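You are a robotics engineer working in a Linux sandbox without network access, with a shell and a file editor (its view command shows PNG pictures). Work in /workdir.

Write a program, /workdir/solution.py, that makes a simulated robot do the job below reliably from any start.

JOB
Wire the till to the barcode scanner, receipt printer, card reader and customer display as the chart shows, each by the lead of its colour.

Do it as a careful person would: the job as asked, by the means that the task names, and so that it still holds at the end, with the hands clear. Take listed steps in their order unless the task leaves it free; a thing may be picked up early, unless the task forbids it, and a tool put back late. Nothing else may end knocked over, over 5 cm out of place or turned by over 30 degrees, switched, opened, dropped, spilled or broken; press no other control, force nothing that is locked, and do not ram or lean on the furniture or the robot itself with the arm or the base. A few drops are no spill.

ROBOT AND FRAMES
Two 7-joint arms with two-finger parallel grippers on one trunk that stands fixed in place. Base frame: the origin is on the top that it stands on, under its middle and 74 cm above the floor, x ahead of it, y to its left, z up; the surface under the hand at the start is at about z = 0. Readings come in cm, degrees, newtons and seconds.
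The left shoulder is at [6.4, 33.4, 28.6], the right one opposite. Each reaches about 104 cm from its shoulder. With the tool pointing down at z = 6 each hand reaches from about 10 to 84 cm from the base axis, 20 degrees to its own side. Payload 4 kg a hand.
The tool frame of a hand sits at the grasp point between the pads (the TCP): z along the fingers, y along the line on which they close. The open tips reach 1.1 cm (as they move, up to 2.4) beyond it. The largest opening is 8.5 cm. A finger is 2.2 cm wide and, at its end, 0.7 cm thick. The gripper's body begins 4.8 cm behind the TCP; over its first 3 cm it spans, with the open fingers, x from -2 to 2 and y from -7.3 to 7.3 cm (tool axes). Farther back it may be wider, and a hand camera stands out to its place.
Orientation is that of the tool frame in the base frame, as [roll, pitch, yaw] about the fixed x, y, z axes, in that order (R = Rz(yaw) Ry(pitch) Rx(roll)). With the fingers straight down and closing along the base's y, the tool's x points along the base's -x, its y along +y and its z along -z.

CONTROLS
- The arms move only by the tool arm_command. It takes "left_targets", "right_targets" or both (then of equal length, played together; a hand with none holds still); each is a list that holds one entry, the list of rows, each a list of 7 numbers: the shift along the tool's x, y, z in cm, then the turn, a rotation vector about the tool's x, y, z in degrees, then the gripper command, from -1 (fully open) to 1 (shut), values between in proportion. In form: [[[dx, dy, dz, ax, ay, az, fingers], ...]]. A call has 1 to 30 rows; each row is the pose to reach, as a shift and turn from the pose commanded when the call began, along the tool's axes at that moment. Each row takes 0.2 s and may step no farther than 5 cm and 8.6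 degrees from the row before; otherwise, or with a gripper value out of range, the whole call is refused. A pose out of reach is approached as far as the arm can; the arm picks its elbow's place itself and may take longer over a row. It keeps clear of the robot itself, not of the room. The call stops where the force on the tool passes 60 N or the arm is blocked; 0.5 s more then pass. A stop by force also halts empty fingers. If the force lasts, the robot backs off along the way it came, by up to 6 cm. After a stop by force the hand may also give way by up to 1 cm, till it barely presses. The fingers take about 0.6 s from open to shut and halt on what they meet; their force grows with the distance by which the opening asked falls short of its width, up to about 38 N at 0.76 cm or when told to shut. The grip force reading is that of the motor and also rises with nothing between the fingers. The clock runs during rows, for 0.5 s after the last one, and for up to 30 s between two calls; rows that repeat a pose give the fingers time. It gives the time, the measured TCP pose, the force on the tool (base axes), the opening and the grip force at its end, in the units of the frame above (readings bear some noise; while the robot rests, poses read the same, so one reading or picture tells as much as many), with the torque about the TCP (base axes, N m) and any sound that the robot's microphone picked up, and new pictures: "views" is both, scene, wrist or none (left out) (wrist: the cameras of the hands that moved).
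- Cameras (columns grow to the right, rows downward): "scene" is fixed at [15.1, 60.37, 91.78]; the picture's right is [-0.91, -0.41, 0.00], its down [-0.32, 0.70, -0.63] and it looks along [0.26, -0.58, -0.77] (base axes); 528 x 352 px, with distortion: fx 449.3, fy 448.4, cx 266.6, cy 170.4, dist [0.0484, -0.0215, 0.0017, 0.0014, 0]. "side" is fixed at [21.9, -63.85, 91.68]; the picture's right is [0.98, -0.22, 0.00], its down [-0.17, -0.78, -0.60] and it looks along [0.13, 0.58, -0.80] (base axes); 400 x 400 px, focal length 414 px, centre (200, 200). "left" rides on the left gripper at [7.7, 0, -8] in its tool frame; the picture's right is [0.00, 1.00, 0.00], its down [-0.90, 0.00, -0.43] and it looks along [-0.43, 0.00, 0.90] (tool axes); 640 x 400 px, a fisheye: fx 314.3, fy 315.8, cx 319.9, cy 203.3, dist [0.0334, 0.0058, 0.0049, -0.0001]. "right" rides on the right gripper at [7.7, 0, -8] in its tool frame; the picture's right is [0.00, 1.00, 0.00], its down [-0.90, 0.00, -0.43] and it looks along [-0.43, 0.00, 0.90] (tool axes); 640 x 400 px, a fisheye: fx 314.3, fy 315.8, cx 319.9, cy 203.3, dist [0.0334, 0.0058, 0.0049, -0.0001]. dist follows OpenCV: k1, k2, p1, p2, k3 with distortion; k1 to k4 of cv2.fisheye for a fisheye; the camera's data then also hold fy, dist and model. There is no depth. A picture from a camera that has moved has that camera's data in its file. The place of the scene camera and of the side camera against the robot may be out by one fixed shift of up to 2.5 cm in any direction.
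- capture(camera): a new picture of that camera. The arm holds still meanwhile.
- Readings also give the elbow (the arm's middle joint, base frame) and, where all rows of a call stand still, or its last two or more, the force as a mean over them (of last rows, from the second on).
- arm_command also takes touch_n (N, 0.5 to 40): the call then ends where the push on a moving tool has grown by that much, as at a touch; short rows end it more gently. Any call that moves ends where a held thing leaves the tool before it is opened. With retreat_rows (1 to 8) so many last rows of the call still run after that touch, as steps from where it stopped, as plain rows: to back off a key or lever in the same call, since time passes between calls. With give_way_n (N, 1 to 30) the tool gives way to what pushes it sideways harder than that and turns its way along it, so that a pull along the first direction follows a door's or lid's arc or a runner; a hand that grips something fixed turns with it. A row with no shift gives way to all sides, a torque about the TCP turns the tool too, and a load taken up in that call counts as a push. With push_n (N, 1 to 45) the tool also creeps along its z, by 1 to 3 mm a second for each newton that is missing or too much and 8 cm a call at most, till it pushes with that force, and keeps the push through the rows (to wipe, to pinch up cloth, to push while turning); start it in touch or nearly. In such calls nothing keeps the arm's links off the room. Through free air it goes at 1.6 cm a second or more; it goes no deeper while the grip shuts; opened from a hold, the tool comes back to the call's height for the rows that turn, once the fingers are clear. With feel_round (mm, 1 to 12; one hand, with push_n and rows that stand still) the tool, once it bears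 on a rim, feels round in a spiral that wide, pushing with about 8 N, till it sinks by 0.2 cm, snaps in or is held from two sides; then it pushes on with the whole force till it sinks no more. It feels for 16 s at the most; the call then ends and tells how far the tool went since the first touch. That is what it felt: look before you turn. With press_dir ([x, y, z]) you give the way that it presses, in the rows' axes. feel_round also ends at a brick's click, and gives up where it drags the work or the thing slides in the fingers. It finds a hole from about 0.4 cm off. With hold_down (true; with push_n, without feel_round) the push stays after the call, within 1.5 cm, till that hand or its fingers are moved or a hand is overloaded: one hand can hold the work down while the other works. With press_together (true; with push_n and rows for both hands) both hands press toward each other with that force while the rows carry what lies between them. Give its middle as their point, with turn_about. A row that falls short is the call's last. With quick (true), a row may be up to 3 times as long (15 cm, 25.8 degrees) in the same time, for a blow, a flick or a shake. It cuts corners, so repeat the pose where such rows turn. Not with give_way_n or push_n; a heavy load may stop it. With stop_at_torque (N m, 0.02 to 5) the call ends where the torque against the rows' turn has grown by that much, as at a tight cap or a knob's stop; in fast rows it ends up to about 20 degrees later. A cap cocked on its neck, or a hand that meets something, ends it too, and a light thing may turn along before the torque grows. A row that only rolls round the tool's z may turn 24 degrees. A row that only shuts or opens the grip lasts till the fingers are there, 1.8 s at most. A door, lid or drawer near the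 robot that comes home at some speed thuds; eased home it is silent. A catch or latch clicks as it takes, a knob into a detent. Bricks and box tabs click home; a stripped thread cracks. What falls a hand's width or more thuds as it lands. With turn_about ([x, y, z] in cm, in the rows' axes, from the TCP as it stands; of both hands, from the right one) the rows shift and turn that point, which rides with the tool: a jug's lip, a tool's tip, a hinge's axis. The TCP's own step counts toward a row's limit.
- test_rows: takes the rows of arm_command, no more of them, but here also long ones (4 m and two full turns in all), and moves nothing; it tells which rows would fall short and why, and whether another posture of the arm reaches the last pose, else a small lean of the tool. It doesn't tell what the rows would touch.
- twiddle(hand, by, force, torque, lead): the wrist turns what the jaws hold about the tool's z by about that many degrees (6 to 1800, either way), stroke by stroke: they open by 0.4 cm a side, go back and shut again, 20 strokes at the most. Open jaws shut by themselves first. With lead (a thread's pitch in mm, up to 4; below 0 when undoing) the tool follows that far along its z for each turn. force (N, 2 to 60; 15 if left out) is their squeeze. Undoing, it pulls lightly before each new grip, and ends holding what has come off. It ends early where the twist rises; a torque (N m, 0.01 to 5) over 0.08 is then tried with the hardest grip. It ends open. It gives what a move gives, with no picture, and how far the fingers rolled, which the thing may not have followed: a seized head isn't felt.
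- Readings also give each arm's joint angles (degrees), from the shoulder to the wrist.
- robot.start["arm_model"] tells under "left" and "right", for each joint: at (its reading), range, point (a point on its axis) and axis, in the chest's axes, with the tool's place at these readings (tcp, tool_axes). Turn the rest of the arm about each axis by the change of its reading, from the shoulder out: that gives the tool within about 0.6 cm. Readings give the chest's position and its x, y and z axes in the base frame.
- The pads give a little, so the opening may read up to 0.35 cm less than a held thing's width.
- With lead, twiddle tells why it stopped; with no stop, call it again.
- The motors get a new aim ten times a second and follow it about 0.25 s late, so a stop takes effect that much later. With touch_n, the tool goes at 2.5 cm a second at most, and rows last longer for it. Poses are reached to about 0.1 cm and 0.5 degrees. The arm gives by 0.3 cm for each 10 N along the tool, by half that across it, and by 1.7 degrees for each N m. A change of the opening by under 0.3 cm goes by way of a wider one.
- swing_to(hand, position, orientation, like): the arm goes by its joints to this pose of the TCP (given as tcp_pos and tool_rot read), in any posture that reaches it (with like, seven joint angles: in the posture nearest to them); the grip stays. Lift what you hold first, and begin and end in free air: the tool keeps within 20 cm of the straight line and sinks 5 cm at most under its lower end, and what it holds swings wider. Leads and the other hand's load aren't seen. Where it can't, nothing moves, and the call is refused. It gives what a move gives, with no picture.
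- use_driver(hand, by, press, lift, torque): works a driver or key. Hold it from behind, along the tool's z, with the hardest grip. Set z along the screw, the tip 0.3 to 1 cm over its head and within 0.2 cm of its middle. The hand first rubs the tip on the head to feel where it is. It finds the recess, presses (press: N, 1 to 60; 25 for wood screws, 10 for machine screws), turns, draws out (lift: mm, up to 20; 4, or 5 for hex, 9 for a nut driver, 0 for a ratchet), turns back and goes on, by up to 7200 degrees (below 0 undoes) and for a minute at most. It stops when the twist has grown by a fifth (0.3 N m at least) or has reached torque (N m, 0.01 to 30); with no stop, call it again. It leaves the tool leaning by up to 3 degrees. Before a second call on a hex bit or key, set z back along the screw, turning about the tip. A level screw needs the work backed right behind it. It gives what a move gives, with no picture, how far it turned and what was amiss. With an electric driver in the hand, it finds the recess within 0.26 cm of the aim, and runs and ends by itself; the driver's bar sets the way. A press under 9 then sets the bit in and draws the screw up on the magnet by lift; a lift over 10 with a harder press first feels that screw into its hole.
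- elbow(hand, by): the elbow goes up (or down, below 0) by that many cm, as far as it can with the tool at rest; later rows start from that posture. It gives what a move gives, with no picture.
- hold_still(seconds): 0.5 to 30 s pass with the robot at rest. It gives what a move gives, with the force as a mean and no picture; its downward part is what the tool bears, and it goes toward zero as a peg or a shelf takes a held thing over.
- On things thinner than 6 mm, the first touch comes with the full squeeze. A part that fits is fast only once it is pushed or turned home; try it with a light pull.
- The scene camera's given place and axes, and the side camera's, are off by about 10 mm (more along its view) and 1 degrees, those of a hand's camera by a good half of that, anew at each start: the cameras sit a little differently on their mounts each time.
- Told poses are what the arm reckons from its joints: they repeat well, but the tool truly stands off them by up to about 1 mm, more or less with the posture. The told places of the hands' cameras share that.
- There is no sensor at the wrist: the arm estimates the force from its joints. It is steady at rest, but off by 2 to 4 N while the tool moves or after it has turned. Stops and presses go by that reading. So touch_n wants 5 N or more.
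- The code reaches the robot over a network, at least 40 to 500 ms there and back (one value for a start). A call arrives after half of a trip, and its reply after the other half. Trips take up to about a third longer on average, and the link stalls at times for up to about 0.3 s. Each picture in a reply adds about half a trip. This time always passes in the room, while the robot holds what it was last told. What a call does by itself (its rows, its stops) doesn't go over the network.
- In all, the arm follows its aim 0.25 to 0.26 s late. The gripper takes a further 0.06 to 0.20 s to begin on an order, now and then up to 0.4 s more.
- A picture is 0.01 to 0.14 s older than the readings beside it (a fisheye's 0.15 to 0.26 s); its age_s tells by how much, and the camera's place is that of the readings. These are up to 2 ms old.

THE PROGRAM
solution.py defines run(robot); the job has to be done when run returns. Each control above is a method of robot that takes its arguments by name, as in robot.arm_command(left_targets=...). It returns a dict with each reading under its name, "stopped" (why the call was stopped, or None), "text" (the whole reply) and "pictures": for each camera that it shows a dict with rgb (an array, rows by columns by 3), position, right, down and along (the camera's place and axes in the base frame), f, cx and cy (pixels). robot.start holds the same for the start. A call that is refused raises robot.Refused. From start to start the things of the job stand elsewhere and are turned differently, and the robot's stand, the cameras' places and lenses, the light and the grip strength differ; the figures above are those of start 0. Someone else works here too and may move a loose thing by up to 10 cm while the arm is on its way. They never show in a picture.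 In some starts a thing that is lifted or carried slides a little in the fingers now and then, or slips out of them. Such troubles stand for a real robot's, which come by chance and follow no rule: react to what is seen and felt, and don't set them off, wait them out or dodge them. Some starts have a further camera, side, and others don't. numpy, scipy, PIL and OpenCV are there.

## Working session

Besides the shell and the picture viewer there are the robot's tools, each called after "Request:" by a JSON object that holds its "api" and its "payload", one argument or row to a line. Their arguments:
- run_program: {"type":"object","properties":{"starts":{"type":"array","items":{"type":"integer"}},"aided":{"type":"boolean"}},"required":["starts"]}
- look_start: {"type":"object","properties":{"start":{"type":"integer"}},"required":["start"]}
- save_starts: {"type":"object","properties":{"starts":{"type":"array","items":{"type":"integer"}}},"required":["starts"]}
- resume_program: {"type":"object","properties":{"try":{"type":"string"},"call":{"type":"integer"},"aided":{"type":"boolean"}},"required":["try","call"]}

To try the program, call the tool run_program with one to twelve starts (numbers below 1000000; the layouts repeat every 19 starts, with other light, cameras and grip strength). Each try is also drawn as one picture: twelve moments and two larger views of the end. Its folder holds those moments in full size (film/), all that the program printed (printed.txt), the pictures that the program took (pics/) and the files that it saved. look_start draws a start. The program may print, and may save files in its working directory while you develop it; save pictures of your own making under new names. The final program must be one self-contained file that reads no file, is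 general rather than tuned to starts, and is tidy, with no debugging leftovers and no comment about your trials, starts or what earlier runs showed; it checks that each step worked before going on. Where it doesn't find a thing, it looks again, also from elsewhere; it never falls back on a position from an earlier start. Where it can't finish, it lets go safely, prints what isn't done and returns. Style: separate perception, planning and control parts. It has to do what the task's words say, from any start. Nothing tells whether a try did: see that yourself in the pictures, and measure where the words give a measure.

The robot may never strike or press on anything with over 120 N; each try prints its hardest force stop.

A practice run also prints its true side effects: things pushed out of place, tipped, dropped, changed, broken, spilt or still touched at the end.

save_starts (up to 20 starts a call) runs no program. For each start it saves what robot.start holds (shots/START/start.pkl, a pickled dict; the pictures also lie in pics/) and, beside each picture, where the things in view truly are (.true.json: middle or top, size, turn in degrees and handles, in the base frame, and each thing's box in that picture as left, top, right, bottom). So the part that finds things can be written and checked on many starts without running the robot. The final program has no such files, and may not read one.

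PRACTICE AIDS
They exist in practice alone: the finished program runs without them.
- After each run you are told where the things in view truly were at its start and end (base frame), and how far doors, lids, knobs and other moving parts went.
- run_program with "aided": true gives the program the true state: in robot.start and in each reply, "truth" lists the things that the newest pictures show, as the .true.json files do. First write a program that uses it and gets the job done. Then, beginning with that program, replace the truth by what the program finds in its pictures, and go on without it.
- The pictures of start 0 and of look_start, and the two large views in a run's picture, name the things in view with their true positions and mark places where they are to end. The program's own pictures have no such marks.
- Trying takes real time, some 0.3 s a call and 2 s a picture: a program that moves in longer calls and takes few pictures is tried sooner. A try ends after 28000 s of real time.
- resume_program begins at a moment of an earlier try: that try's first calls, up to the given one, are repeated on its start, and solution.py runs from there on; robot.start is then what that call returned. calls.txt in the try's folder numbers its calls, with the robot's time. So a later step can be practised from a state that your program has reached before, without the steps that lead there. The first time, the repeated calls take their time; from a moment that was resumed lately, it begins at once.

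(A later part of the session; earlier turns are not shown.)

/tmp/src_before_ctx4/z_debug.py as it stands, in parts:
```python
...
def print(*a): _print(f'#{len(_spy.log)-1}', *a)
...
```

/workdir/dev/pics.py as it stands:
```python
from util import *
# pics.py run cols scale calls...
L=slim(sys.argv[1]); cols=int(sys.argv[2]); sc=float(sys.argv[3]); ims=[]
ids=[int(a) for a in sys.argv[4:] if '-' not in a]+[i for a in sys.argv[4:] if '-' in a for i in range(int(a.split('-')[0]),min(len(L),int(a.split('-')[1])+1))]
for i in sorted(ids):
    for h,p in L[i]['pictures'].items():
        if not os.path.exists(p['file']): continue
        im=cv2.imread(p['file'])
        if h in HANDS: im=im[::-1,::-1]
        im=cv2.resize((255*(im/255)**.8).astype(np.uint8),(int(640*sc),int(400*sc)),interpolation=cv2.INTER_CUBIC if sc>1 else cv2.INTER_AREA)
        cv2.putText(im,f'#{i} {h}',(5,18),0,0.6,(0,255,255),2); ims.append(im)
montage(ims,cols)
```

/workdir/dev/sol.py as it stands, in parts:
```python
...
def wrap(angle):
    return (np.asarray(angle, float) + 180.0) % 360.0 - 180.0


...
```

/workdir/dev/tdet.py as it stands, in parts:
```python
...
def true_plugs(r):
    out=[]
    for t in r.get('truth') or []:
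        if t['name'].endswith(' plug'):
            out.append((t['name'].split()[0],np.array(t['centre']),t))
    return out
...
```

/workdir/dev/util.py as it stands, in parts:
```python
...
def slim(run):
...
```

```bash
cd /workdir && cat runs/009_start26/printed.txt | cut -c1-200 | sed -n 9,150p | grep -v "sight\|line up\|check\|arm_command snap"; cat dev/track.py
```

```text
#14 ('blue', 'device') [ 39.95 -10.28   2.8 ] 1.2 0.1
#14 ('green', 'till') [42.76  1.25  2.8 ] -0.4 0.1
#14 ('green', 'device') [ 41.16 -25.07   2.79] -0.5 0.07
#14 ('red', 'till') [22.1  8.2  0.6] 120 0.93 ('left', 6.4)
#21   lie [-0.09 -0.    0.22 -0.17 -1.83 -0.02] 0.94 0.94 [0.05 0.02 0.   0.   0.   0.28]
#24   grip [-0.4 -0.   0. ] 3.3 0.0 width 1.71
#31   slip [-0.05  6.44] 1.71
#31   SETBACK the red plug has slipped in the fingers
#33   put away [39.2 11.1  0.6]
      #36 arm_command None stopped in row 5 (left hand): the force on the tool changed by as much as was asked; the commanded pose now lies on the row's line, as far along as the tool got
#38 ('red', 'device') [17.9  5.6  0.6] 120 0.93 ('left', 12.7)
#40   stale [(array([14.7,  9.1,  0.6]), 113, 0.93), (array([39.8, 12.3,  0.5]), 30, 0.92)]
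#40 ('red', 'device') [14.7  9.1  0.6] 113 0.93 ('left', 19.0)
#44   lie [-0.03 -0.    0.07 -0.19 -2.62 -0.01] 0.94 0.94 [ 0.02  0.    0.    0.    0.   -0.47]
#47   grip [-0.3  0.   0. ] 3.3 0.0 width 1.71
#57   slip [-0.14 -1.75] 1.71
#60   push {'push_n': 20.0} [-0.05  0.01  0.07  0.    1.4  -0.3 ] [-20.5, -0.4, 7.5] snap
#64 ('red', 'till') [40.7 12.1  0.6] 28 0.9 ('left', 3.3)
#68   shift 0.07 [38.1 10.7  2.4] [34.2 17.6  2.4] left 0.93
#72   grip [-2.9 -0.   0. ] 2.4 0.0 width 0.67
      #76 arm_command None stopped in row 6 (left hand): the force on the tool changed by as much as was asked; the commanded pose now lies on the row's line, as far along as the tool got
#77 ('red', 'till') [36.7 19.1  0.6] 30 0.72 ('left', 2.6)
#82   lie [-0.05 -0.    0.14 -0.65  1.93 -0.08] 0.94 0.94 [ 0.02 -0.    0.    0.    0.   -0.38]
#85   grip [-0.4  0.   0. ] 3.3 0.0 width 1.71
#92   slip [-0.14 -1.93] 1.68
#95   push {'push_n': 20.0} [-0.11 -0.01  0.1   0.5   1.   -0.08] [-19.5, 0.3, 8.6] snap
#99 ('yellow', 'till') [33.2  3.4  0.6] 98 0.91 ('left', 4.0)
#103   lie [-0.08  0.    0.19  0.2  -3.06  0.06] 0.93 0.94 [ 0.05 -0.    0.    0.    0.    0.23]
#106   grip [-0.3 -0.   0. ] 3.3 0.0 width 1.68
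#113   slip [-0.3   0.95] 1.68
#116   push {'push_n': 20.0} [-0.2  -0.01  0.11  0.2   1.2  -0.07] [-18.0, 1.7, 8.0] snap
#120 ('yellow', 'device') [24.8  9.8  0.6] 62 0.91 ('left', 6.3)
#124   lie [-0.03  0.    0.09  0.3   0.21  0.04] 0.93 0.93 [ 0.01  0.01  0.    0.    0.   -0.06]
#127   grip [-0.4  0.   0. ] 3.3 0.0 width 1.71
#135   slip [-0.14 -4.58] 1.71
#138   push {'push_n': 20.0} [-0.27  0.04  0.09  0.1   1.2  -0.35] [-20.1, -1.3, 10.2] snap
#142 ('green', 'till') [34.  13.9  0.6] -67 0.93 ('right', 4.8)
#149   lie [-0.03 -0.    0.08 -0.   -0.19 -0.  ] 0.95 0.95 [ 0.01 -0.01  0.    0.    0.   -0.36]
#152   grip [-0.4  0.   0. ] 2.8 0.0 width 1.19
#159   slip [-0.1  -1.14] 1.19
#162   push {'push_n': 20.0} [-0.13  0.01  0.01 -0.3   1.1   0.43] [-19.9, -1.0, 9.1] snap
#166 ('green', 'device') [31.  11.1  0.6] 119 0.86 ('left', 4.9)
#171   stale []
#175 search {'green'} [33. 10. 24.]
#175 ('green', 'device') [31.  10.9  0.6] 116 0.84 ('left', 3.9)
#179   stale []
#181 search {'green'} [33. 10. 24.]
#181 ('green', 'device') [31.  10.9  0.6] 114 0.81 ('left', 4.6)
#183   stale []
#185 search {'green'} [33. 10. 24.]
#189 search {'green'} [33. 32. 24.]
#189 ('green', 'device') [30.  13.6  0.6] 120 0.69 ('left', 6.2)
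#192   shift 0.54 [29.3 14.7  2.8] [26.8 11.6  2.8] left 0.68
#196   grip [ 1.8  0.  -0. ] 2.8 1.58 width 0.49
#201 ('green', 'device') [27.5  9.9  0.6] 112 0.72 ('left', 4.1)
#204   stale [(array([28.6,  7.3,  0.6]), -70, 0.88)]
#204 ('green', 'device') [28.6  7.3  0.6] -70 0.88 ('right', 5.9)
#210   lie [-0.04 -0.    0.09  0.    1.32  0.03] 0.88 0.88 [ 0.02 -0.    0.    0.    0.    0.25]
#213   grip [-0.1 -0.  -0. ] 2.8 1.32 width 1.19
#220   slip [-0.6   3.89] 1.19
#220   SETBACK the green plug has slipped in the fingers
#222   put away [ 33.5 -24.9   0.6]
      #227 arm_command thud None
#227 ('green', 'device') [ 33.5 -24.9   0.6] 0 0.72 ('right', 3.1)
#229   stale [(array([ 34.2, -23.6,   0.6]), -69, 0.95)]
#229 ('green', 'device') [ 34.2 -23.6   0.6] -69 0.95 ('right', 3.6)
#233   lie [-0.05 -0.    0.12  0.    0.66  0.01] 0.96 0.96 [0.03 0.02 0.   0.   0.   0.21]
#236   grip [-0.4  0.   0. ] 2.8 0.0 width 1.16
#243   slip [-0.06 -2.37] 1.16
#246   push {'push_n': 20.0} [ 1.33 -0.04  0.   -0.1   0.1   0.43] [-7.0, -1.4, 2.5] snap
#250 ('blue', 'till') [22.6 16.7  0.7] -16 0.88 ('right', 3.0)
#253   stale [(array([22.9, 15.8,  0.7]), -91, 0.96), (array([21.4, 16.8,  0.7]), -91, 0.78)]
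#253 ('blue', 'till') [22.9 15.8  0.7] -91 0.96 ('right', 2.5)
#255   shift 1.73 [23.2 21.4  2.4] [30.3 25.   2.4] right 0.96
#259   grip [-5.4  0.1 -3. ] 1.6 1.66 width 0.32
#263 ('blue', 'device') [25.6 22.4  0.7] -150 0.72 ('right', 3.5)
#268   lie [-0.04 -0.    0.1  -0.16 -0.88 -0.05] 0.96 0.96 [ 0.03 -0.02  0.    0.    0.    0.01]
#271   grip [-1.3  0.  -0. ] 2.35 1.15 width 1.59
#278   slip [-0.28  1.77] 1.59
#281   push {'push_n': 20.0} [ 1.59 -0.09 -0.05  0.1   0.6   0.16] [-6.5, 0.4, 1.6] 
#282   push {'push_n': 20.0} [ 2.63 -0.1  -0.   -0.1   1.3   0.37] [-19.2, 2.1, 6.7] snap
#286 ('blue', 'till') [16.9 16.1  0.7] -143 0.95 ('right', 5.5)
#291   lie [-0.11  0.    0.29  0.46  2.57  0.11] 0.97 0.97 [ 0.06 -0.    0.    0.    0.    0.18]
#294   grip [-0.1 -0.  -0. ] 2.35 0.14 width 1.59
#301   slip [-0.37  4.07] 1.59
#304   push {'push_n': 20.0} [-0.6   0.03  0.01 -0.5   1.3   0.23] [-19.6, -4.6, 4.1] 
#305   push {'push_n': 20.0} [-0.54  0.04  0.03 -0.5   1.4   0.33] [-20.4, -5.1, 3.3] 
#306   push {'push_n': 20.0} [-0.52  0.04  0.03 -0.5   1.5   0.24] [-20.7, -5.9, 2.7] 
      #307 arm_command None stopped in row 8 (right hand): it sank and bears again, or is held from two sides; the commanded pose is now the measured one
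#307   push {'push_n': 24.0, 'feel_round': 4.0} [-0.41  0.07  0.09  0.2   1.   -0.07] [-1.3, -0.4, 1.3] 
#308   push {'push_n': 26.0} [-0.32  0.07  0.13 -0.41  2.5   0.44] [-25.2, -7.4, 9.0] 
#309   SETBACK the blue plug didn't go home in the till
#311   put away [35.5 11.   0.7]
      #314 arm_command None stopped in row 6 (right hand): the force on the tool changed by as much as was asked; the commanded pose now lies on the row's line, as far along as the tool got
#316 ('blue', 'till') [35.5 11.   0.7] 0 0.72 ('right', 0.7)
#320   lie [-0.16  0.02  0.37 18.39  0.55  0.83] 0.89 0.96 [ 0.11 -0.    0.    0.    0.   -0.09]
#323   grip [-0.4  0.  -0. ] 3.2 0.07 width 2.09
#323   SETBACK the grip on the blue plug is 2.09 cm wide
#325 ('blue', 'till') [35.6 10.7  0.7] -6 0.93 ('right', 0.7)
#329   lie [-0.23  0.01  0.58  1.73 21.03 -0.03] 0.87 0.91 [ 0.12  0.    0.    0.    0.   -0.19]
#332   grip [-1.3  0.  -0. ] 3.2 0.05 width 2.12
#332   SETBACK the grip on the blue plug is 2.12 cm wide
#334 ('blue', 'till') [35.6 10.4  0.7] -8 0.91 ('right', 0.7)
#336   shift 0.13 [37.3 10.2  2.8] [35.8 13.9  2.8] right 0.9
#340   grip [1.8 0.  0. ] 3.2 0.22 width 2.12
#345 ('blue', 'till') [34.  14.1  0.7] -8 0.72 ('right', 1.0)
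#350   lie [-0.17  0.04  0.39 23.36  0.25  0.95] 0.87 0.96 [0.12 0.02 0.   0.   0.   0.04]
#353   grip [-0.4  0.   0. ] 3.2 0.02 width 2.12
#353   SETBACK the grip on the blue plug is 2.12 cm wide
#355 ('blue', 'till') [34.1 13.6  0.7] -15 0.89 ('right', 0.7)
from util import *
from tdet import true_plugs
L=slim(sys.argv[1]); last={}
for i,r in enumerate(L):
    T=true_plugs(r)
    for c in COLOURS:
        P=[(p,t) for cc,p,t in T if cc==c]
        new=[(p,t) for p,t in P if all(np.linalg.norm(p-q)>0.6 for q in last.get(c,[]))]
        if new:
            h=[h for h in r['pictures']]
            print(i,c,[(p.tolist(),round(float(wrap(t['yaw']+90))),t['tilt']) for p,t in new],h)
            last[c]=(last.get(c,[])+[p for p,t in new])
```

```bash
cd /workdir && python dev/pics.py 9s26 3 0.75 166 171 175 189 192 220 222 229 286 298 301 311 316 320 && cat > dev/tilts.py <<'E'
from util import *
from tdet import true_plugs
for run in sys.argv[1:]:
    L=slim(run); last=None
    for i,r in enumerate(L):
        T=[(c,tuple(p),t['tilt'],round(float(wrap(t['yaw']+90)))) for c,p,t in true_plugs(r) if t['tilt']>8 and p[2]<2.5]
        if T and T!=last and r['pictures']: print(run,i,[(c,[float(x) for x in p],ti,y) for c,p,ti,y in T]); last=T
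E
python dev/tilts.py 9s19 9s20 9s21 9s22 9s23 9s24 9s25 9s26 9s27 9s28 9s29 8s2 8s5 8s12 | cut -c1-200 | awk '{k=$1; n[k]++; if(n[k]<9) print}'
```

```text
9s19 0 [('red', [24.9, -22.0, 0.6], 90, 77), ('red', [20.3, -20.9, 0.6], 90, 77), ('yellow', [36.2, -13.3, 0.6], 90, 121), ('yellow', [32.1, -15.8, 0.6], 90, 121), ('blue', [27.4, 3.4, 0.7], 90, -77),
9s19 24 [('red', [24.9, -22.0, 0.6], 90, 77), ('red', [20.3, -20.9, 0.6], 90, 77), ('yellow', [40.5, -12.4, 0.6], 90, 19), ('blue', [27.4, 3.4, 0.7], 90, -77), ('blue', [22.7, 2.4, 0.7], 90, -77), ('g
9s19 27 [('red', [24.9, -22.0, 0.6], 90, 77), ('red', [20.3, -20.9, 0.6], 90, 77), ('yellow', [40.6, -12.4, 0.6], 90, 13), ('blue', [27.4, 3.4, 0.7], 90, -77), ('blue', [22.7, 2.4, 0.7], 90, -77), ('g
9s19 34 [('red', [24.9, -22.0, 0.6], 90, 77), ('red', [20.3, -20.9, 0.6], 90, 77), ('yellow', [40.6, -12.4, 0.6], 90, 11), ('blue', [27.4, 3.4, 0.7], 90, -77), ('blue', [22.7, 2.4, 0.7], 90, -77), ('g
9s19 45 [('red', [24.9, -22.0, 0.6], 90, 77), ('red', [20.3, -20.9, 0.6], 90, 77), ('blue', [27.4, 3.4, 0.7], 90, -77), ('blue', [22.7, 2.4, 0.7], 90, -77), ('green', [37.2, -3.9, 0.6], 90, -80), ('gr
9s19 69 [('red', [24.9, -22.0, 0.6], 90, 77), ('red', [20.3, -20.9, 0.6], 90, 77), ('blue', [27.4, 3.4, 0.7], 90, -76), ('blue', [22.7, 2.3, 0.7], 90, -76), ('green', [38.4, -5.9, 0.6], 90, -107)]
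9s19 72 [('red', [24.9, -22.0, 0.6], 90, 77), ('red', [20.3, -20.9, 0.6], 90, 77), ('blue', [27.4, 3.4, 0.7], 90, -76), ('blue', [22.7, 2.3, 0.7], 90, -76), ('green', [38.6, -6.4, 0.6], 90, -112)]
9s19 90 [('red', [24.9, -22.0, 0.6], 90, 77), ('red', [20.3, -20.9, 0.6], 90, 77), ('blue', [27.4, 3.4, 0.7], 90, -76), ('blue', [22.7, 2.3, 0.7], 90, -76), ('green', [35.4, -6.0, 0.6], 90, -129)]
9s20 0 [('red', [29.3, -8.0, 0.6], 89, 77), ('red', [24.6, -7.0, 0.6], 90, 78), ('yellow', [38.2, 1.4, 0.6], 90, 57), ('yellow', [34.2, 4.1, 0.6], 90, 57), ('blue', [24.0, 7.5, 0.7], 90, -106), ('blue
9s20 20 [('red', [27.8, -3.7, 0.6], 89, 76), ('red', [19.9, -3.3, 0.6], 90, 86), ('yellow', [38.8, 1.4, 0.6], 90, 84), ('blue', [24.0, 7.5, 0.7], 90, -106), ('blue', [19.4, 8.9, 0.7], 90, -106), ('gre
9s20 23 [('red', [27.8, -3.7, 0.6], 88, 77), ('red', [19.9, -3.3, 0.6], 90, 86), ('yellow', [41.2, -0.2, 0.6], 90, 54), ('blue', [24.0, 7.5, 0.7], 90, -106), ('blue', [19.4, 8.9, 0.7], 90, -106), ('gr
9s20 30 [('red', [28.0, -3.3, 0.6], 89, 76), ('red', [19.9, -3.3, 0.6], 90, 86), ('yellow', [41.2, -0.2, 0.6], 90, 54), ('blue', [24.0, 7.5, 0.7], 90, -106), ('blue', [19.4, 8.9, 0.7], 90, -106), ('gr
9s20 45 [('red', [26.7, -3.5, 0.6], 90, 71), ('red', [19.9, -3.3, 0.6], 90, 86), ('yellow', [36.0, -0.3, 0.6], 90, 65), ('blue', [24.0, 7.5, 0.7], 90, -106), ('blue', [19.4, 8.9, 0.7], 90, -106), ('gr
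9s20 54 [('red', [29.5, 4.5, 1.6], 82, 90), ('red', [19.8, -2.9, 0.6], 90, 79), ('blue', [24.0, 7.5, 0.7], 90, -105), ('blue', [19.4, 8.9, 0.7], 90, -106), ('green', [35.0, 18.6, 0.6], 90, -85), ('gre
9s20 57 [('red', [30.4, 5.8, 0.6], 88, 91), ('red', [19.8, -2.8, 0.6], 90, 77), ('blue', [24.0, 7.5, 0.7], 90, -105), ('blue', [19.4, 8.9, 0.7], 90, -106), ('green', [35.0, 18.6, 0.6], 90, -85), ('gre
9s20 77 [('red', [30.4, 5.8, 0.6], 88, 91), ('red', [19.8, -2.8, 0.6], 90, 77), ('blue', [23.8, 7.6, 0.7], 90, -104), ('blue', [19.4, 8.9, 0.7], 90, -106), ('green', [29.9, 18.5, 0.6], 90, -70)]
9s21 0 [('red', [34.0, 24.6, 0.6], 90, 73), ('red', [29.4, 26.0, 0.6], 90, 73), ('yellow', [32.9, 7.8, 0.6], 90, 67), ('yellow', [28.5, 9.6, 0.6], 90, 67), ('blue', [47.5, 33.9, 0.7], 90, -113), ('blu
9s21 25 [('red', [34.0, 24.6, 0.6], 90, 73), ('red', [29.4, 26.0, 0.6], 90, 73), ('yellow', [32.9, 7.8, 0.6], 90, 67), ('yellow', [28.5, 9.6, 0.6], 90, 67), ('blue', [47.5, 33.9, 0.7], 90, -113), ('bl
9s21 28 [('red', [34.0, 24.6, 0.6], 90, 73), ('red', [29.4, 26.0, 0.6], 90, 73), ('yellow', [32.9, 7.8, 0.6], 90, 67), ('yellow', [28.5, 9.6, 0.6], 90, 67), ('blue', [47.5, 33.8, 0.7], 90, -114), ('bl
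9s21 35 [('red', [34.0, 24.6, 0.6], 90, 73), ('red', [29.4, 26.0, 0.6], 90, 73), ('yellow', [32.9, 7.8, 0.6], 90, 67), ('yellow', [28.5, 9.6, 0.6], 90, 67), ('blue', [47.5, 33.8, 0.7], 90, -114), ('bl
9s21 56 [('red', [34.0, 24.6, 0.6], 90, 73), ('red', [29.4, 26.0, 0.6], 90, 73), ('yellow', [32.9, 7.8, 0.6], 90, 67), ('yellow', [28.5, 9.6, 0.6], 90, 67), ('blue', [47.9, 34.1, 0.7], 90, -113), ('bl
9s21 66 [('red', [34.0, 24.6, 0.6], 90, 73), ('red', [29.4, 26.0, 0.6], 90, 71), ('yellow', [32.9, 7.8, 0.6], 90, 67), ('yellow', [28.5, 9.6, 0.6], 90, 67), ('blue', [47.9, 34.1, 0.7], 90, -113), ('bl
9s21 88 [('red', [34.0, 24.6, 0.6], 90, 73), ('red', [29.4, 26.0, 0.6], 90, 71), ('yellow', [36.2, 8.4, 0.6], 90, 2), ('blue', [47.9, 34.1, 0.7], 90, -113), ('blue', [43.0, 35.7, 0.7], 90, -111)]
9s21 91 [('red', [34.0, 24.6, 0.6], 90, 73), ('red', [29.4, 26.0, 0.6], 90, 71), ('yellow', [36.2, 8.6, 0.6], 88, -6), ('blue', [47.9, 34.1, 0.7], 90, -113), ('blue', [43.0, 35.7, 0.7], 90, -111)]
9s22 0 [('red', [29.4, 6.7, 0.6], 90, 91), ('red', [24.6, 6.6, 0.6], 90, 91), ('yellow', [40.5, -1.9, 0.6], 90, 88), ('yellow', [35.7, -1.7, 0.6], 90, 88), ('blue', [35.5, 32.2, 0.7], 90, -82), ('blue
9s22 19 [('red', [29.4, 6.7, 0.6], 90, 91), ('red', [24.6, 6.6, 0.6], 90, 91), ('yellow', [40.9, -1.1, 0.6], 90, 41), ('blue', [35.5, 32.2, 0.7], 90, -82), ('blue', [30.7, 31.5, 0.7], 90, -81), ('gree
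9s22 22 [('red', [29.4, 6.7, 0.6], 90, 91), ('red', [24.6, 6.6, 0.6], 90, 91), ('yellow', [40.7, -0.9, 0.6], 90, 29), ('blue', [35.5, 32.2, 0.7], 90, -82), ('blue', [30.7, 31.5, 0.7], 90, -81), ('gree
9s22 29 [('red', [29.4, 6.7, 0.6], 90, 91), ('red', [24.6, 6.6, 0.6], 90, 91), ('yellow', [40.7, -0.9, 0.6], 90, 28), ('blue', [35.5, 32.2, 0.7], 90, -82), ('blue', [30.7, 31.5, 0.7], 90, -81), ('gree
9s22 41 [('red', [29.4, 6.7, 0.6], 90, 91), ('red', [24.6, 6.6, 0.6], 90, 91), ('blue', [35.5, 32.2, 0.7], 90, -82), ('blue', [30.7, 31.5, 0.7], 90, -81), ('green', [35.6, 15.3, 0.6], 90, -113), ('gre
9s22 64 [('red', [24.6, 6.6, 0.6], 90, 91), ('blue', [35.5, 32.2, 0.7], 90, -82), ('blue', [30.7, 31.5, 0.7], 90, -81), ('green', [35.6, 15.3, 0.6], 90, -113), ('green', [31.2, 17.2, 0.6], 90, -113)]
9s22 67 [('red', [24.5, 6.9, 0.6], 90, 77), ('blue', [35.5, 32.2, 0.7], 90, -82), ('blue', [30.7, 31.5, 0.7], 90, -81), ('green', [35.6, 15.3, 0.6], 90, -113), ('green', [31.2, 17.2, 0.6], 90, -113)]
9s22 87 [('blue', [35.5, 32.2, 0.7], 90, -82), ('blue', [30.7, 31.5, 0.7], 90, -81), ('green', [35.6, 15.3, 0.6], 90, -113), ('green', [31.2, 17.2, 0.6], 90, -113)]
9s23 0 [('red', [30.7, -30.6, 0.6], 90, 90), ('red', [25.9, -30.6, 0.6], 90, 90), ('yellow', [36.7, -20.7, 0.6], 90, 82), ('yellow', [31.9, -20.0, 0.6], 90, 82), ('blue', [24.5, -11.8, 0.7], 90, -117)
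9s23 20 [('red', [30.5, -30.3, 0.6], 90, 89), ('red', [26.6, -29.7, 0.6], 90, 85), ('yellow', [38.0, -19.7, 0.6], 90, 45), ('blue', [24.5, -11.8, 0.7], 90, -117), ('blue', [20.2, -9.6, 0.7], 90, -117)
9s23 23 [('red', [30.5, -30.3, 0.6], 90, 89), ('red', [26.6, -29.7, 0.6], 90, 85), ('yellow', [40.7, -20.2, 0.6], 90, 34), ('blue', [24.5, -11.8, 0.7], 90, -117), ('blue', [20.2, -9.6, 0.7], 90, -116)
9s23 30 [('red', [30.5, -30.3, 0.6], 90, 89), ('red', [26.6, -29.7, 0.6], 90, 85), ('yellow', [40.7, -20.2, 0.6], 90, 34), ('blue', [24.5, -11.8, 0.7], 90, -117), ('blue', [20.1, -9.6, 0.7], 90, -117)
9s23 42 [('red', [30.5, -30.3, 0.6], 90, 89), ('red', [26.6, -29.7, 0.6], 90, 85), ('yellow', [40.9, -19.5, 0.6], 90, 43), ('blue', [24.5, -11.8, 0.7], 90, -117), ('blue', [20.1, -9.6, 0.7], 90, -116)
9s23 53 [('red', [30.5, -30.3, 0.6], 90, 89), ('red', [26.6, -29.7, 0.6], 90, 85), ('yellow', [40.7, -21.6, 0.6], 90, 31), ('blue', [24.5, -11.8, 0.7], 90, -117), ('blue', [20.1, -9.6, 0.7], 90, -116)
9s23 66 [('red', [30.5, -30.3, 0.6], 90, 89), ('red', [26.6, -29.7, 0.6], 90, 85), ('yellow', [40.6, -22.2, 0.6], 90, 11), ('blue', [24.5, -11.8, 0.7], 90, -117), ('blue', [20.0, -9.5, 0.7], 90, -117)
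9s23 82 [('red', [30.5, -30.3, 0.6], 90, 89), ('red', [26.6, -29.7, 0.6], 90, 85), ('yellow', [43.6, -24.4, 0.6], 90, -30), ('blue', [24.5, -11.8, 0.7], 90, -117), ('blue', [20.0, -9.5, 0.7], 90, -116
9s24 0 [('red', [24.9, 4.4, 0.6], 90, 116), ('red', [20.5, 2.3, 0.6], 90, 116), ('yellow', [37.1, 4.7, 0.6], 90, 121), ('yellow', [33.0, 2.3, 0.6], 90, 121), ('blue', [35.6, 28.6, 0.7], 90, -82), ('bl
9s24 36 [('red', [25.0, 4.5, 0.6], 90, 114), ('red', [22.9, 5.0, 0.6], 90, 107), ('yellow', [39.9, 5.9, 0.6], 90, 65), ('blue', [35.6, 28.6, 0.7], 90, -82), ('blue', [30.8, 27.9, 0.7], 90, -82), ('gre
9s24 39 [('red', [25.0, 4.6, 0.6], 90, 113), ('red', [22.9, 5.1, 0.6], 90, 107), ('yellow', [39.9, 5.9, 0.6], 90, 61), ('blue', [35.6, 28.6, 0.7], 90, -82), ('blue', [30.8, 27.9, 0.7], 90, -82), ('gre
9s24 46 [('red', [25.0, 4.6, 0.6], 90, 112), ('red', [23.0, 5.2, 0.6], 90, 107), ('yellow', [39.9, 5.9, 0.6], 90, 60), ('blue', [35.6, 28.6, 0.7], 90, -82), ('blue', [30.8, 27.9, 0.7], 90, -82), ('gre
9s24 61 [('red', [25.2, 4.7, 0.6], 90, 111), ('red', [23.1, 5.3, 0.6], 90, 108), ('yellow', [35.5, 8.6, 0.6], 90, 60), ('blue', [35.6, 28.6, 0.7], 90, -82), ('blue', [30.8, 27.9, 0.7], 90, -82), ('gre
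9s24 70 [('red', [26.0, 5.2, 0.6], 90, 109), ('red', [24.0, 5.8, 0.6], 90, 107), ('blue', [35.6, 28.6, 0.7], 90, -82), ('blue', [30.8, 27.9, 0.7], 90, -82), ('green', [36.9, 19.5, 0.6], 90, -62), ('gr
9s24 93 [('red', [26.0, 5.2, 0.6], 90, 109), ('red', [24.0, 5.8, 0.6], 90, 107), ('blue', [35.6, 28.6, 0.7], 90, -82), ('blue', [30.8, 27.9, 0.7], 90, -82), ('green', [36.9, 19.4, 0.6], 90, -65)]
9s24 96 [('red', [26.0, 5.2, 0.6], 90, 109), ('red', [24.0, 5.8, 0.6], 90, 107), ('blue', [35.6, 28.6, 0.7], 90, -82), ('blue', [30.8, 27.9, 0.7], 90, -82), ('green', [37.1, 19.3, 0.6], 90, -67)]
9s25 0 [('red', [27.4, 18.5, 0.6], 90, 57), ('red', [23.4, 21.2, 0.6], 90, 57), ('yellow', [30.0, 7.0, 0.6], 90, 57), ('yellow', [26.0, 9.6, 0.6], 90, 57), ('blue', [32.6, 27.2, 0.7], 90, -154), ('blu
9s26 0 [('red', [22.2, 8.2, 0.6], 90, 120), ('red', [18.0, 5.8, 0.6], 90, 120), ('yellow', [32.8, 3.5, 0.6], 90, 102), ('yellow', [28.5, 2.5, 0.6], 90, 113), ('blue', [24.6, 18.3, 0.7], 90, -90), ('bl
9s26 28 [('red', [16.2, 8.1, 0.6], 90, 91), ('yellow', [32.8, 3.5, 0.6], 90, 102), ('yellow', [28.7, 3.0, 0.6], 90, 123), ('blue', [24.6, 18.3, 0.7], 90, -90), ('blue', [19.8, 18.4, 0.7], 90, -90), ('
9s26 31 [('red', [39.3, 7.1, 2.4], 104, 0), ('red', [14.9, 9.2, 0.6], 90, 113), ('yellow', [32.8, 3.5, 0.6], 90, 102), ('yellow', [28.7, 3.0, 0.6], 90, 123), ('blue', [24.6, 18.3, 0.7], 90, -90), ('bl
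9s26 33 [('red', [14.9, 9.2, 0.6], 90, 114), ('yellow', [32.8, 3.5, 0.6], 90, 102), ('yellow', [28.7, 3.0, 0.6], 90, 123), ('blue', [24.6, 18.3, 0.7], 90, -90), ('blue', [19.8, 18.4, 0.7], 90, -90), (
9s26 40 [('red', [39.8, 12.4, 0.6], 90, 30), ('red', [14.8, 9.3, 0.6], 90, 113), ('yellow', [32.8, 3.5, 0.6], 90, 102), ('yellow', [28.4, 2.8, 0.6], 90, 114), ('blue', [24.6, 18.3, 0.7], 90, -90), ('b
9s26 54 [('red', [40.7, 12.5, 0.6], 90, 30), ('yellow', [33.3, 3.5, 0.6], 90, 98), ('yellow', [26.4, 5.9, 0.6], 90, 108), ('blue', [24.6, 18.3, 0.7], 90, -90), ('blue', [19.8, 18.3, 0.7], 90, -90), ('
9s26 57 [('red', [40.7, 12.2, 0.6], 90, 30), ('yellow', [33.3, 3.5, 0.6], 90, 98), ('yellow', [26.4, 5.9, 0.6], 90, 108), ('blue', [24.6, 18.3, 0.7], 90, -90), ('blue', [22.4, 19.5, 0.7], 90, -72), ('
9s26 64 [('red', [40.7, 12.2, 0.6], 90, 30), ('yellow', [33.3, 3.5, 0.6], 90, 98), ('yellow', [26.4, 5.9, 0.6], 90, 108), ('blue', [24.6, 18.3, 0.7], 90, -90), ('blue', [22.6, 19.5, 0.7], 90, -73), ('
9s27 0 [('red', [25.9, 0.6, 0.6], 90, 109), ('red', [21.3, -0.9, 0.6], 90, 109), ('yellow', [36.6, -8.6, 0.6], 90, 103), ('yellow', [31.9, -9.7, 0.6], 90, 103), ('blue', [23.9, 15.4, 0.7], 90, -77), (
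9s27 22 [('red', [25.9, 0.6, 0.6], 90, 109), ('red', [21.3, -0.9, 0.6], 90, 109), ('yellow', [36.6, -8.6, 0.6], 90, 103), ('yellow', [31.9, -9.7, 0.6], 90, 103), ('blue', [23.9, 15.4, 0.7], 90, -77), 
9s27 25 [('red', [25.9, 0.6, 0.6], 90, 109), ('red', [21.3, -0.9, 0.6], 90, 109), ('yellow', [36.6, -8.6, 0.6], 90, 103), ('yellow', [31.9, -9.7, 0.6], 90, 103), ('blue', [23.9, 15.4, 0.7], 90, -77), 
9s27 44 [('red', [25.9, 0.6, 0.6], 90, 109), ('red', [21.3, -0.9, 0.6], 90, 109), ('yellow', [36.6, -8.6, 0.6], 90, 103), ('yellow', [31.9, -9.7, 0.6], 90, 103), ('blue', [23.9, 15.4, 0.7], 90, -77), 
9s27 69 [('red', [25.9, 0.6, 0.6], 90, 109), ('red', [21.1, -2.7, 0.6], 90, 111), ('yellow', [38.8, -6.1, 0.6], 90, -17), ('blue', [23.9, 15.4, 0.7], 90, -77), ('blue', [19.2, 14.3, 0.7], 90, -77)]
9s27 79 [('red', [25.9, 0.6, 0.6], 90, 109), ('red', [21.1, -2.7, 0.6], 90, 111), ('yellow', [38.8, -6.1, 0.6], 90, -16), ('blue', [23.9, 15.4, 0.7], 90, -77), ('blue', [19.2, 14.3, 0.7], 90, -77)]
9s27 93 [('red', [25.9, 0.7, 0.6], 90, 103), ('red', [21.1, -2.7, 0.6], 90, 111), ('yellow', [33.0, -7.6, 0.6], 88, -34), ('blue', [23.9, 15.4, 0.7], 90, -77), ('blue', [19.2, 14.3, 0.7], 90, -77)]
9s27 102 [('red', [25.9, 0.7, 0.6], 90, 103), ('red', [21.1, -2.7, 0.6], 90, 111), ('blue', [23.9, 15.4, 0.7], 90, -77), ('blue', [19.2, 14.3, 0.7], 90, -77)]
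9s28 0 [('red', [24.5, -9.0, 0.6], 90, 121), ('red', [20.4, -11.4, 0.6], 90, 121), ('yellow', [33.9, 0.0, 0.6], 90, 119), ('yellow', [29.7, -2.3, 0.6], 90, 119), ('blue', [26.6, 9.9, 0.7], 90, -91), (
9s28 30 [('red', [24.5, -9.0, 0.6], 90, 121), ('red', [20.4, -11.4, 0.6], 90, 121), ('yellow', [33.9, 0.0, 0.6], 90, 119), ('yellow', [29.7, -2.3, 0.6], 90, 119), ('blue', [21.7, 9.8, 0.7], 90, -79), 
9s28 33 [('red', [24.5, -9.0, 0.6], 90, 121), ('red', [20.4, -11.4, 0.6], 90, 121), ('yellow', [33.9, 0.0, 0.6], 90, 119), ('yellow', [29.7, -2.3, 0.6], 90, 119), ('blue', [21.6, 9.7, 0.7], 90, -74), 
9s28 40 [('red', [24.5, -9.0, 0.6], 90, 121), ('red', [20.4, -11.4, 0.6], 90, 121), ('yellow', [33.9, 0.0, 0.6], 90, 119), ('yellow', [29.7, -2.3, 0.6], 90, 119), ('blue', [21.6, 9.7, 0.7], 90, -73), 
9s28 52 [('red', [24.5, -9.0, 0.6], 90, 121), ('red', [20.4, -11.4, 0.6], 90, 121), ('yellow', [33.9, 0.0, 0.6], 90, 119), ('yellow', [29.7, -2.3, 0.6], 90, 119), ('green', [34.9, 12.3, 0.6], 90, -94)
9s28 74 [('red', [24.5, -9.0, 0.6], 90, 121), ('red', [20.4, -11.4, 0.6], 90, 121), ('yellow', [33.9, 0.0, 0.6], 90, 119), ('yellow', [29.7, -2.3, 0.6], 90, 119), ('green', [37.9, 11.4, 0.6], 90, -24)
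9s28 77 [('red', [24.5, -9.0, 0.6], 90, 121), ('red', [20.4, -11.4, 0.6], 90, 121), ('yellow', [33.9, 0.0, 0.6], 90, 119), ('yellow', [29.7, -2.3, 0.6], 90, 119), ('green', [38.2, 11.4, 0.6], 90, -7)]
9s28 84 [('red', [24.5, -9.0, 0.6], 90, 121), ('red', [20.4, -11.4, 0.6], 90, 121), ('yellow', [33.9, 0.0, 0.6], 90, 119), ('yellow', [29.7, -2.3, 0.6], 90, 119), ('green', [38.2, 11.5, 0.6], 90, -7)]
9s29 0 [('red', [32.7, 10.1, 0.6], 90, 110), ('red', [28.2, 8.4, 0.6], 90, 110), ('yellow', [36.2, -2.9, 0.6], 90, 113), ('yellow', [31.7, -4.8, 0.6], 90, 113), ('blue', [25.1, 18.4, 0.7], 90, -90), (
9s29 28 [('red', [32.8, 10.2, 0.6], 90, 110), ('red', [28.9, 9.8, 0.6], 90, 106), ('yellow', [38.0, -2.1, 0.6], 90, 54), ('blue', [25.1, 18.4, 0.7], 90, -90), ('blue', [20.3, 18.4, 0.7], 90, -90), ('g
9s29 31 [('red', [32.8, 10.2, 0.6], 90, 106), ('red', [29.0, 10.2, 0.6], 90, 100), ('yellow', [38.2, -2.2, 0.6], 90, 46), ('blue', [25.1, 18.4, 0.7], 90, -90), ('blue', [20.3, 18.4, 0.7], 90, -90), ('
9s29 38 [('red', [32.8, 10.2, 0.6], 90, 106), ('red', [29.0, 10.2, 0.6], 90, 100), ('yellow', [38.2, -2.3, 0.6], 90, 43), ('blue', [25.2, 18.5, 0.7], 90, -91), ('blue', [20.3, 18.4, 0.7], 90, -90), ('
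9s29 51 [('red', [33.0, 14.1, 0.6], 89, 68), ('red', [28.8, 14.2, 0.7], 86, 68), ('blue', [25.2, 18.5, 0.7], 90, -91), ('blue', [20.3, 18.4, 0.7], 90, -90), ('green', [35.3, 19.4, 0.6], 90, -90), ('gr
9s29 54 [('red', [33.0, 14.6, 0.6], 90, 66), ('red', [28.8, 14.5, 0.6], 90, 69), ('blue', [25.2, 18.5, 0.7], 90, -91), ('blue', [20.3, 18.4, 0.7], 90, -90), ('green', [35.3, 19.4, 0.6], 90, -90), ('gr
9s29 61 [('red', [33.1, 14.7, 0.6], 90, 67), ('red', [28.8, 14.5, 0.6], 90, 69), ('blue', [25.2, 18.5, 0.7], 90, -91), ('blue', [20.3, 18.4, 0.7], 90, -90), ('green', [35.3, 19.4, 0.6], 90, -90), ('gr
9s29 72 [('red', [33.2, 14.9, 0.6], 90, 73), ('blue', [25.2, 18.5, 0.7], 90, -91), ('blue', [20.3, 18.4, 0.7], 90, -90), ('green', [35.3, 19.4, 0.6], 90, -90), ('green', [30.4, 19.3, 0.6], 90, -90)]
8s2 0 [('red', [34.0, 24.6, 0.6], 90, 73), ('red', [29.4, 26.0, 0.6], 90, 73), ('yellow', [32.9, 7.8, 0.6], 90, 67), ('yellow', [28.5, 9.6, 0.6], 90, 67), ('blue', [47.5, 33.9, 0.7], 90, -113), ('blue
8s2 38 [('red', [34.0, 24.6, 0.6], 90, 73), ('red', [29.5, 26.0, 0.6], 90, 72), ('yellow', [35.6, 8.9, 0.6], 90, -31), ('blue', [47.5, 33.9, 0.7], 90, -113), ('blue', [43.1, 35.7, 0.7], 90, -112), ('g
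8s2 41 [('red', [34.0, 24.6, 0.6], 90, 73), ('red', [29.5, 26.0, 0.6], 90, 72), ('yellow', [35.6, 9.0, 0.6], 90, -32), ('blue', [47.5, 33.9, 0.7], 90, -113), ('blue', [43.1, 35.7, 0.7], 90, -112), ('g
8s2 48 [('red', [34.0, 24.6, 0.6], 90, 73), ('red', [29.5, 26.0, 0.6], 90, 72), ('yellow', [35.6, 9.0, 0.6], 90, -35), ('blue', [47.5, 33.9, 0.7], 90, -113), ('blue', [43.1, 35.7, 0.7], 90, -112), ('g
8s2 59 [('red', [34.0, 24.6, 0.6], 90, 73), ('red', [29.5, 26.0, 0.6], 90, 72), ('yellow', [35.6, 8.9, 0.6], 90, -35), ('blue', [47.5, 33.9, 0.7], 90, -113), ('blue', [43.1, 35.7, 0.7], 90, -112), ('g
8s2 63 [('red', [34.0, 24.6, 0.6], 90, 73), ('red', [31.3, 25.0, 0.6], 90, 61), ('blue', [47.5, 33.9, 0.7], 90, -113), ('blue', [43.1, 35.7, 0.7], 90, -112), ('green', [45.5, 21.3, 0.6], 90, -107), ('
8s2 85 [('red', [34.0, 24.6, 0.6], 90, 73), ('red', [31.3, 25.0, 0.6], 90, 61), ('blue', [47.5, 33.9, 0.7], 90, -113), ('blue', [43.1, 35.7, 0.7], 90, -112), ('green', [45.5, 21.3, 0.6], 90, -107), ('
8s2 88 [('red', [34.0, 24.6, 0.6], 90, 73), ('red', [31.3, 25.0, 0.6], 90, 61), ('blue', [47.5, 33.9, 0.7], 90, -112), ('blue', [42.8, 35.7, 0.7], 90, -104), ('green', [44.8, 17.6, 0.6], 90, -138)]
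8s5 0 [('red', [24.9, 4.4, 0.6], 90, 116), ('red', [20.5, 2.3, 0.6], 90, 116), ('yellow', [37.1, 4.7, 0.6], 90, 121), ('yellow', [33.0, 2.3, 0.6], 90, 121), ('blue', [35.6, 28.6, 0.7], 90, -82), ('blu
8s5 29 [('red', [24.9, 4.4, 0.6], 90, 116), ('red', [20.5, 2.3, 0.6], 90, 116), ('yellow', [37.3, 4.7, 0.6], 90, 122), ('yellow', [33.0, 2.3, 0.6], 90, 121), ('blue', [35.6, 28.6, 0.7], 90, -82), ('bl
8s5 32 [('red', [24.9, 4.4, 0.6], 90, 116), ('red', [20.5, 2.3, 0.6], 90, 116), ('yellow', [28.3, 25.4, 0.6], 90, 108), ('blue', [35.6, 28.6, 0.7], 90, -82), ('blue', [30.8, 27.9, 0.7], 90, -82), ('gr
8s5 57 [('red', [22.4, 2.4, 0.6], 90, 112), ('red', [20.5, 2.3, 0.6], 90, 116), ('yellow', [27.7, 20.1, 0.6], 90, 94), ('blue', [35.6, 28.6, 0.7], 90, -82), ('blue', [30.8, 27.8, 0.7], 90, -84), ('gre
8s5 73 [('red', [22.1, 3.2, 0.6], 90, 121), ('red', [20.5, 2.3, 0.6], 90, 116), ('blue', [35.6, 28.6, 0.7], 90, -82), ('blue', [30.8, 27.8, 0.7], 90, -84), ('green', [36.9, 19.5, 0.6], 90, -62), ('gre
8s5 96 [('red', [22.1, 3.2, 0.6], 90, 121), ('red', [20.5, 2.3, 0.6], 90, 116), ('blue', [35.6, 28.6, 0.7], 90, -82), ('blue', [30.8, 27.8, 0.7], 90, -84), ('green', [36.9, 19.5, 0.6], 90, -62), ('gre
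8s5 99 [('red', [22.1, 3.2, 0.6], 90, 121), ('red', [20.5, 2.3, 0.6], 90, 116), ('blue', [35.6, 28.6, 0.7], 90, -82), ('blue', [30.8, 27.8, 0.7], 90, -84), ('green', [37.7, 18.5, 0.6], 90, -66)]
8s5 109 [('red', [22.1, 3.2, 0.6], 90, 121), ('red', [20.5, 2.3, 0.6], 90, 116), ('blue', [35.6, 28.6, 0.7], 90, -82), ('blue', [30.8, 27.8, 0.7], 90, -84), ('green', [38.0, 18.2, 0.6], 90, -64)]
8s12 0 [('red', [27.3, 1.9, 0.6], 90, 94), ('red', [22.5, 1.6, 0.6], 90, 94), ('yellow', [40.5, 0.8, 0.6], 90, 81), ('yellow', [35.8, 0.8, 0.6], 90, 89), ('blue', [28.3, 9.7, 0.7], 90, -121), ('blue',
8s12 30 [('red', [27.2, 1.9, 0.6], 90, 94), ('red', [22.5, 1.6, 0.6], 90, 94), ('yellow', [40.5, 0.8, 0.6], 90, 81), ('yellow', [35.8, 0.8, 0.6], 90, 89), ('blue', [28.3, 9.7, 0.7], 90, -121), ('blue'
8s12 33 [('red', [22.2, 1.9, 0.6], 90, 75), ('yellow', [40.5, 0.8, 0.6], 90, 81), ('yellow', [35.8, 0.8, 0.6], 90, 89), ('blue', [28.3, 9.7, 0.7], 90, -121), ('blue', [24.2, 12.2, 0.7], 90, -121), ('g
8s12 36 [('red', [22.2, 2.0, 0.6], 90, 74), ('yellow', [40.5, 0.8, 0.6], 90, 81), ('yellow', [35.8, 0.8, 0.6], 90, 89), ('blue', [28.3, 9.7, 0.7], 90, -121), ('blue', [24.2, 12.2, 0.7], 90, -121), ('g
8s12 43 [('red', [22.2, 2.0, 0.6], 90, 74), ('yellow', [40.5, 0.8, 0.6], 90, 82), ('yellow', [35.8, 0.8, 0.6], 90, 89), ('blue', [28.3, 9.7, 0.7], 90, -121), ('blue', [24.2, 12.2, 0.7], 90, -121), ('g
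8s12 57 [('red', [21.8, 2.4, 0.6], 90, 81), ('yellow', [40.5, 0.8, 0.6], 90, 82), ('yellow', [35.8, 0.8, 0.6], 90, 89), ('blue', [28.3, 9.7, 0.7], 90, -121), ('blue', [24.2, 12.2, 0.7], 90, -121), ('g
8s12 65 [('red', [21.7, 2.4, 0.6], 90, 82), ('yellow', [40.5, 0.8, 0.6], 90, 82), ('yellow', [35.8, 0.8, 0.6], 90, 89), ('blue', [28.3, 9.7, 0.7], 90, -121), ('blue', [24.2, 12.2, 0.7], 90, -121), ('g
8s12 70 [('yellow', [40.5, 0.8, 0.6], 90, 82), ('yellow', [35.8, 0.8, 0.6], 90, 89), ('blue', [29.3, 10.1, 0.7], 90, -141), ('blue', [27.0, 12.0, 0.9], 96, -124), ('green', [39.0, 24.6, 0.7], 87, -69)
```

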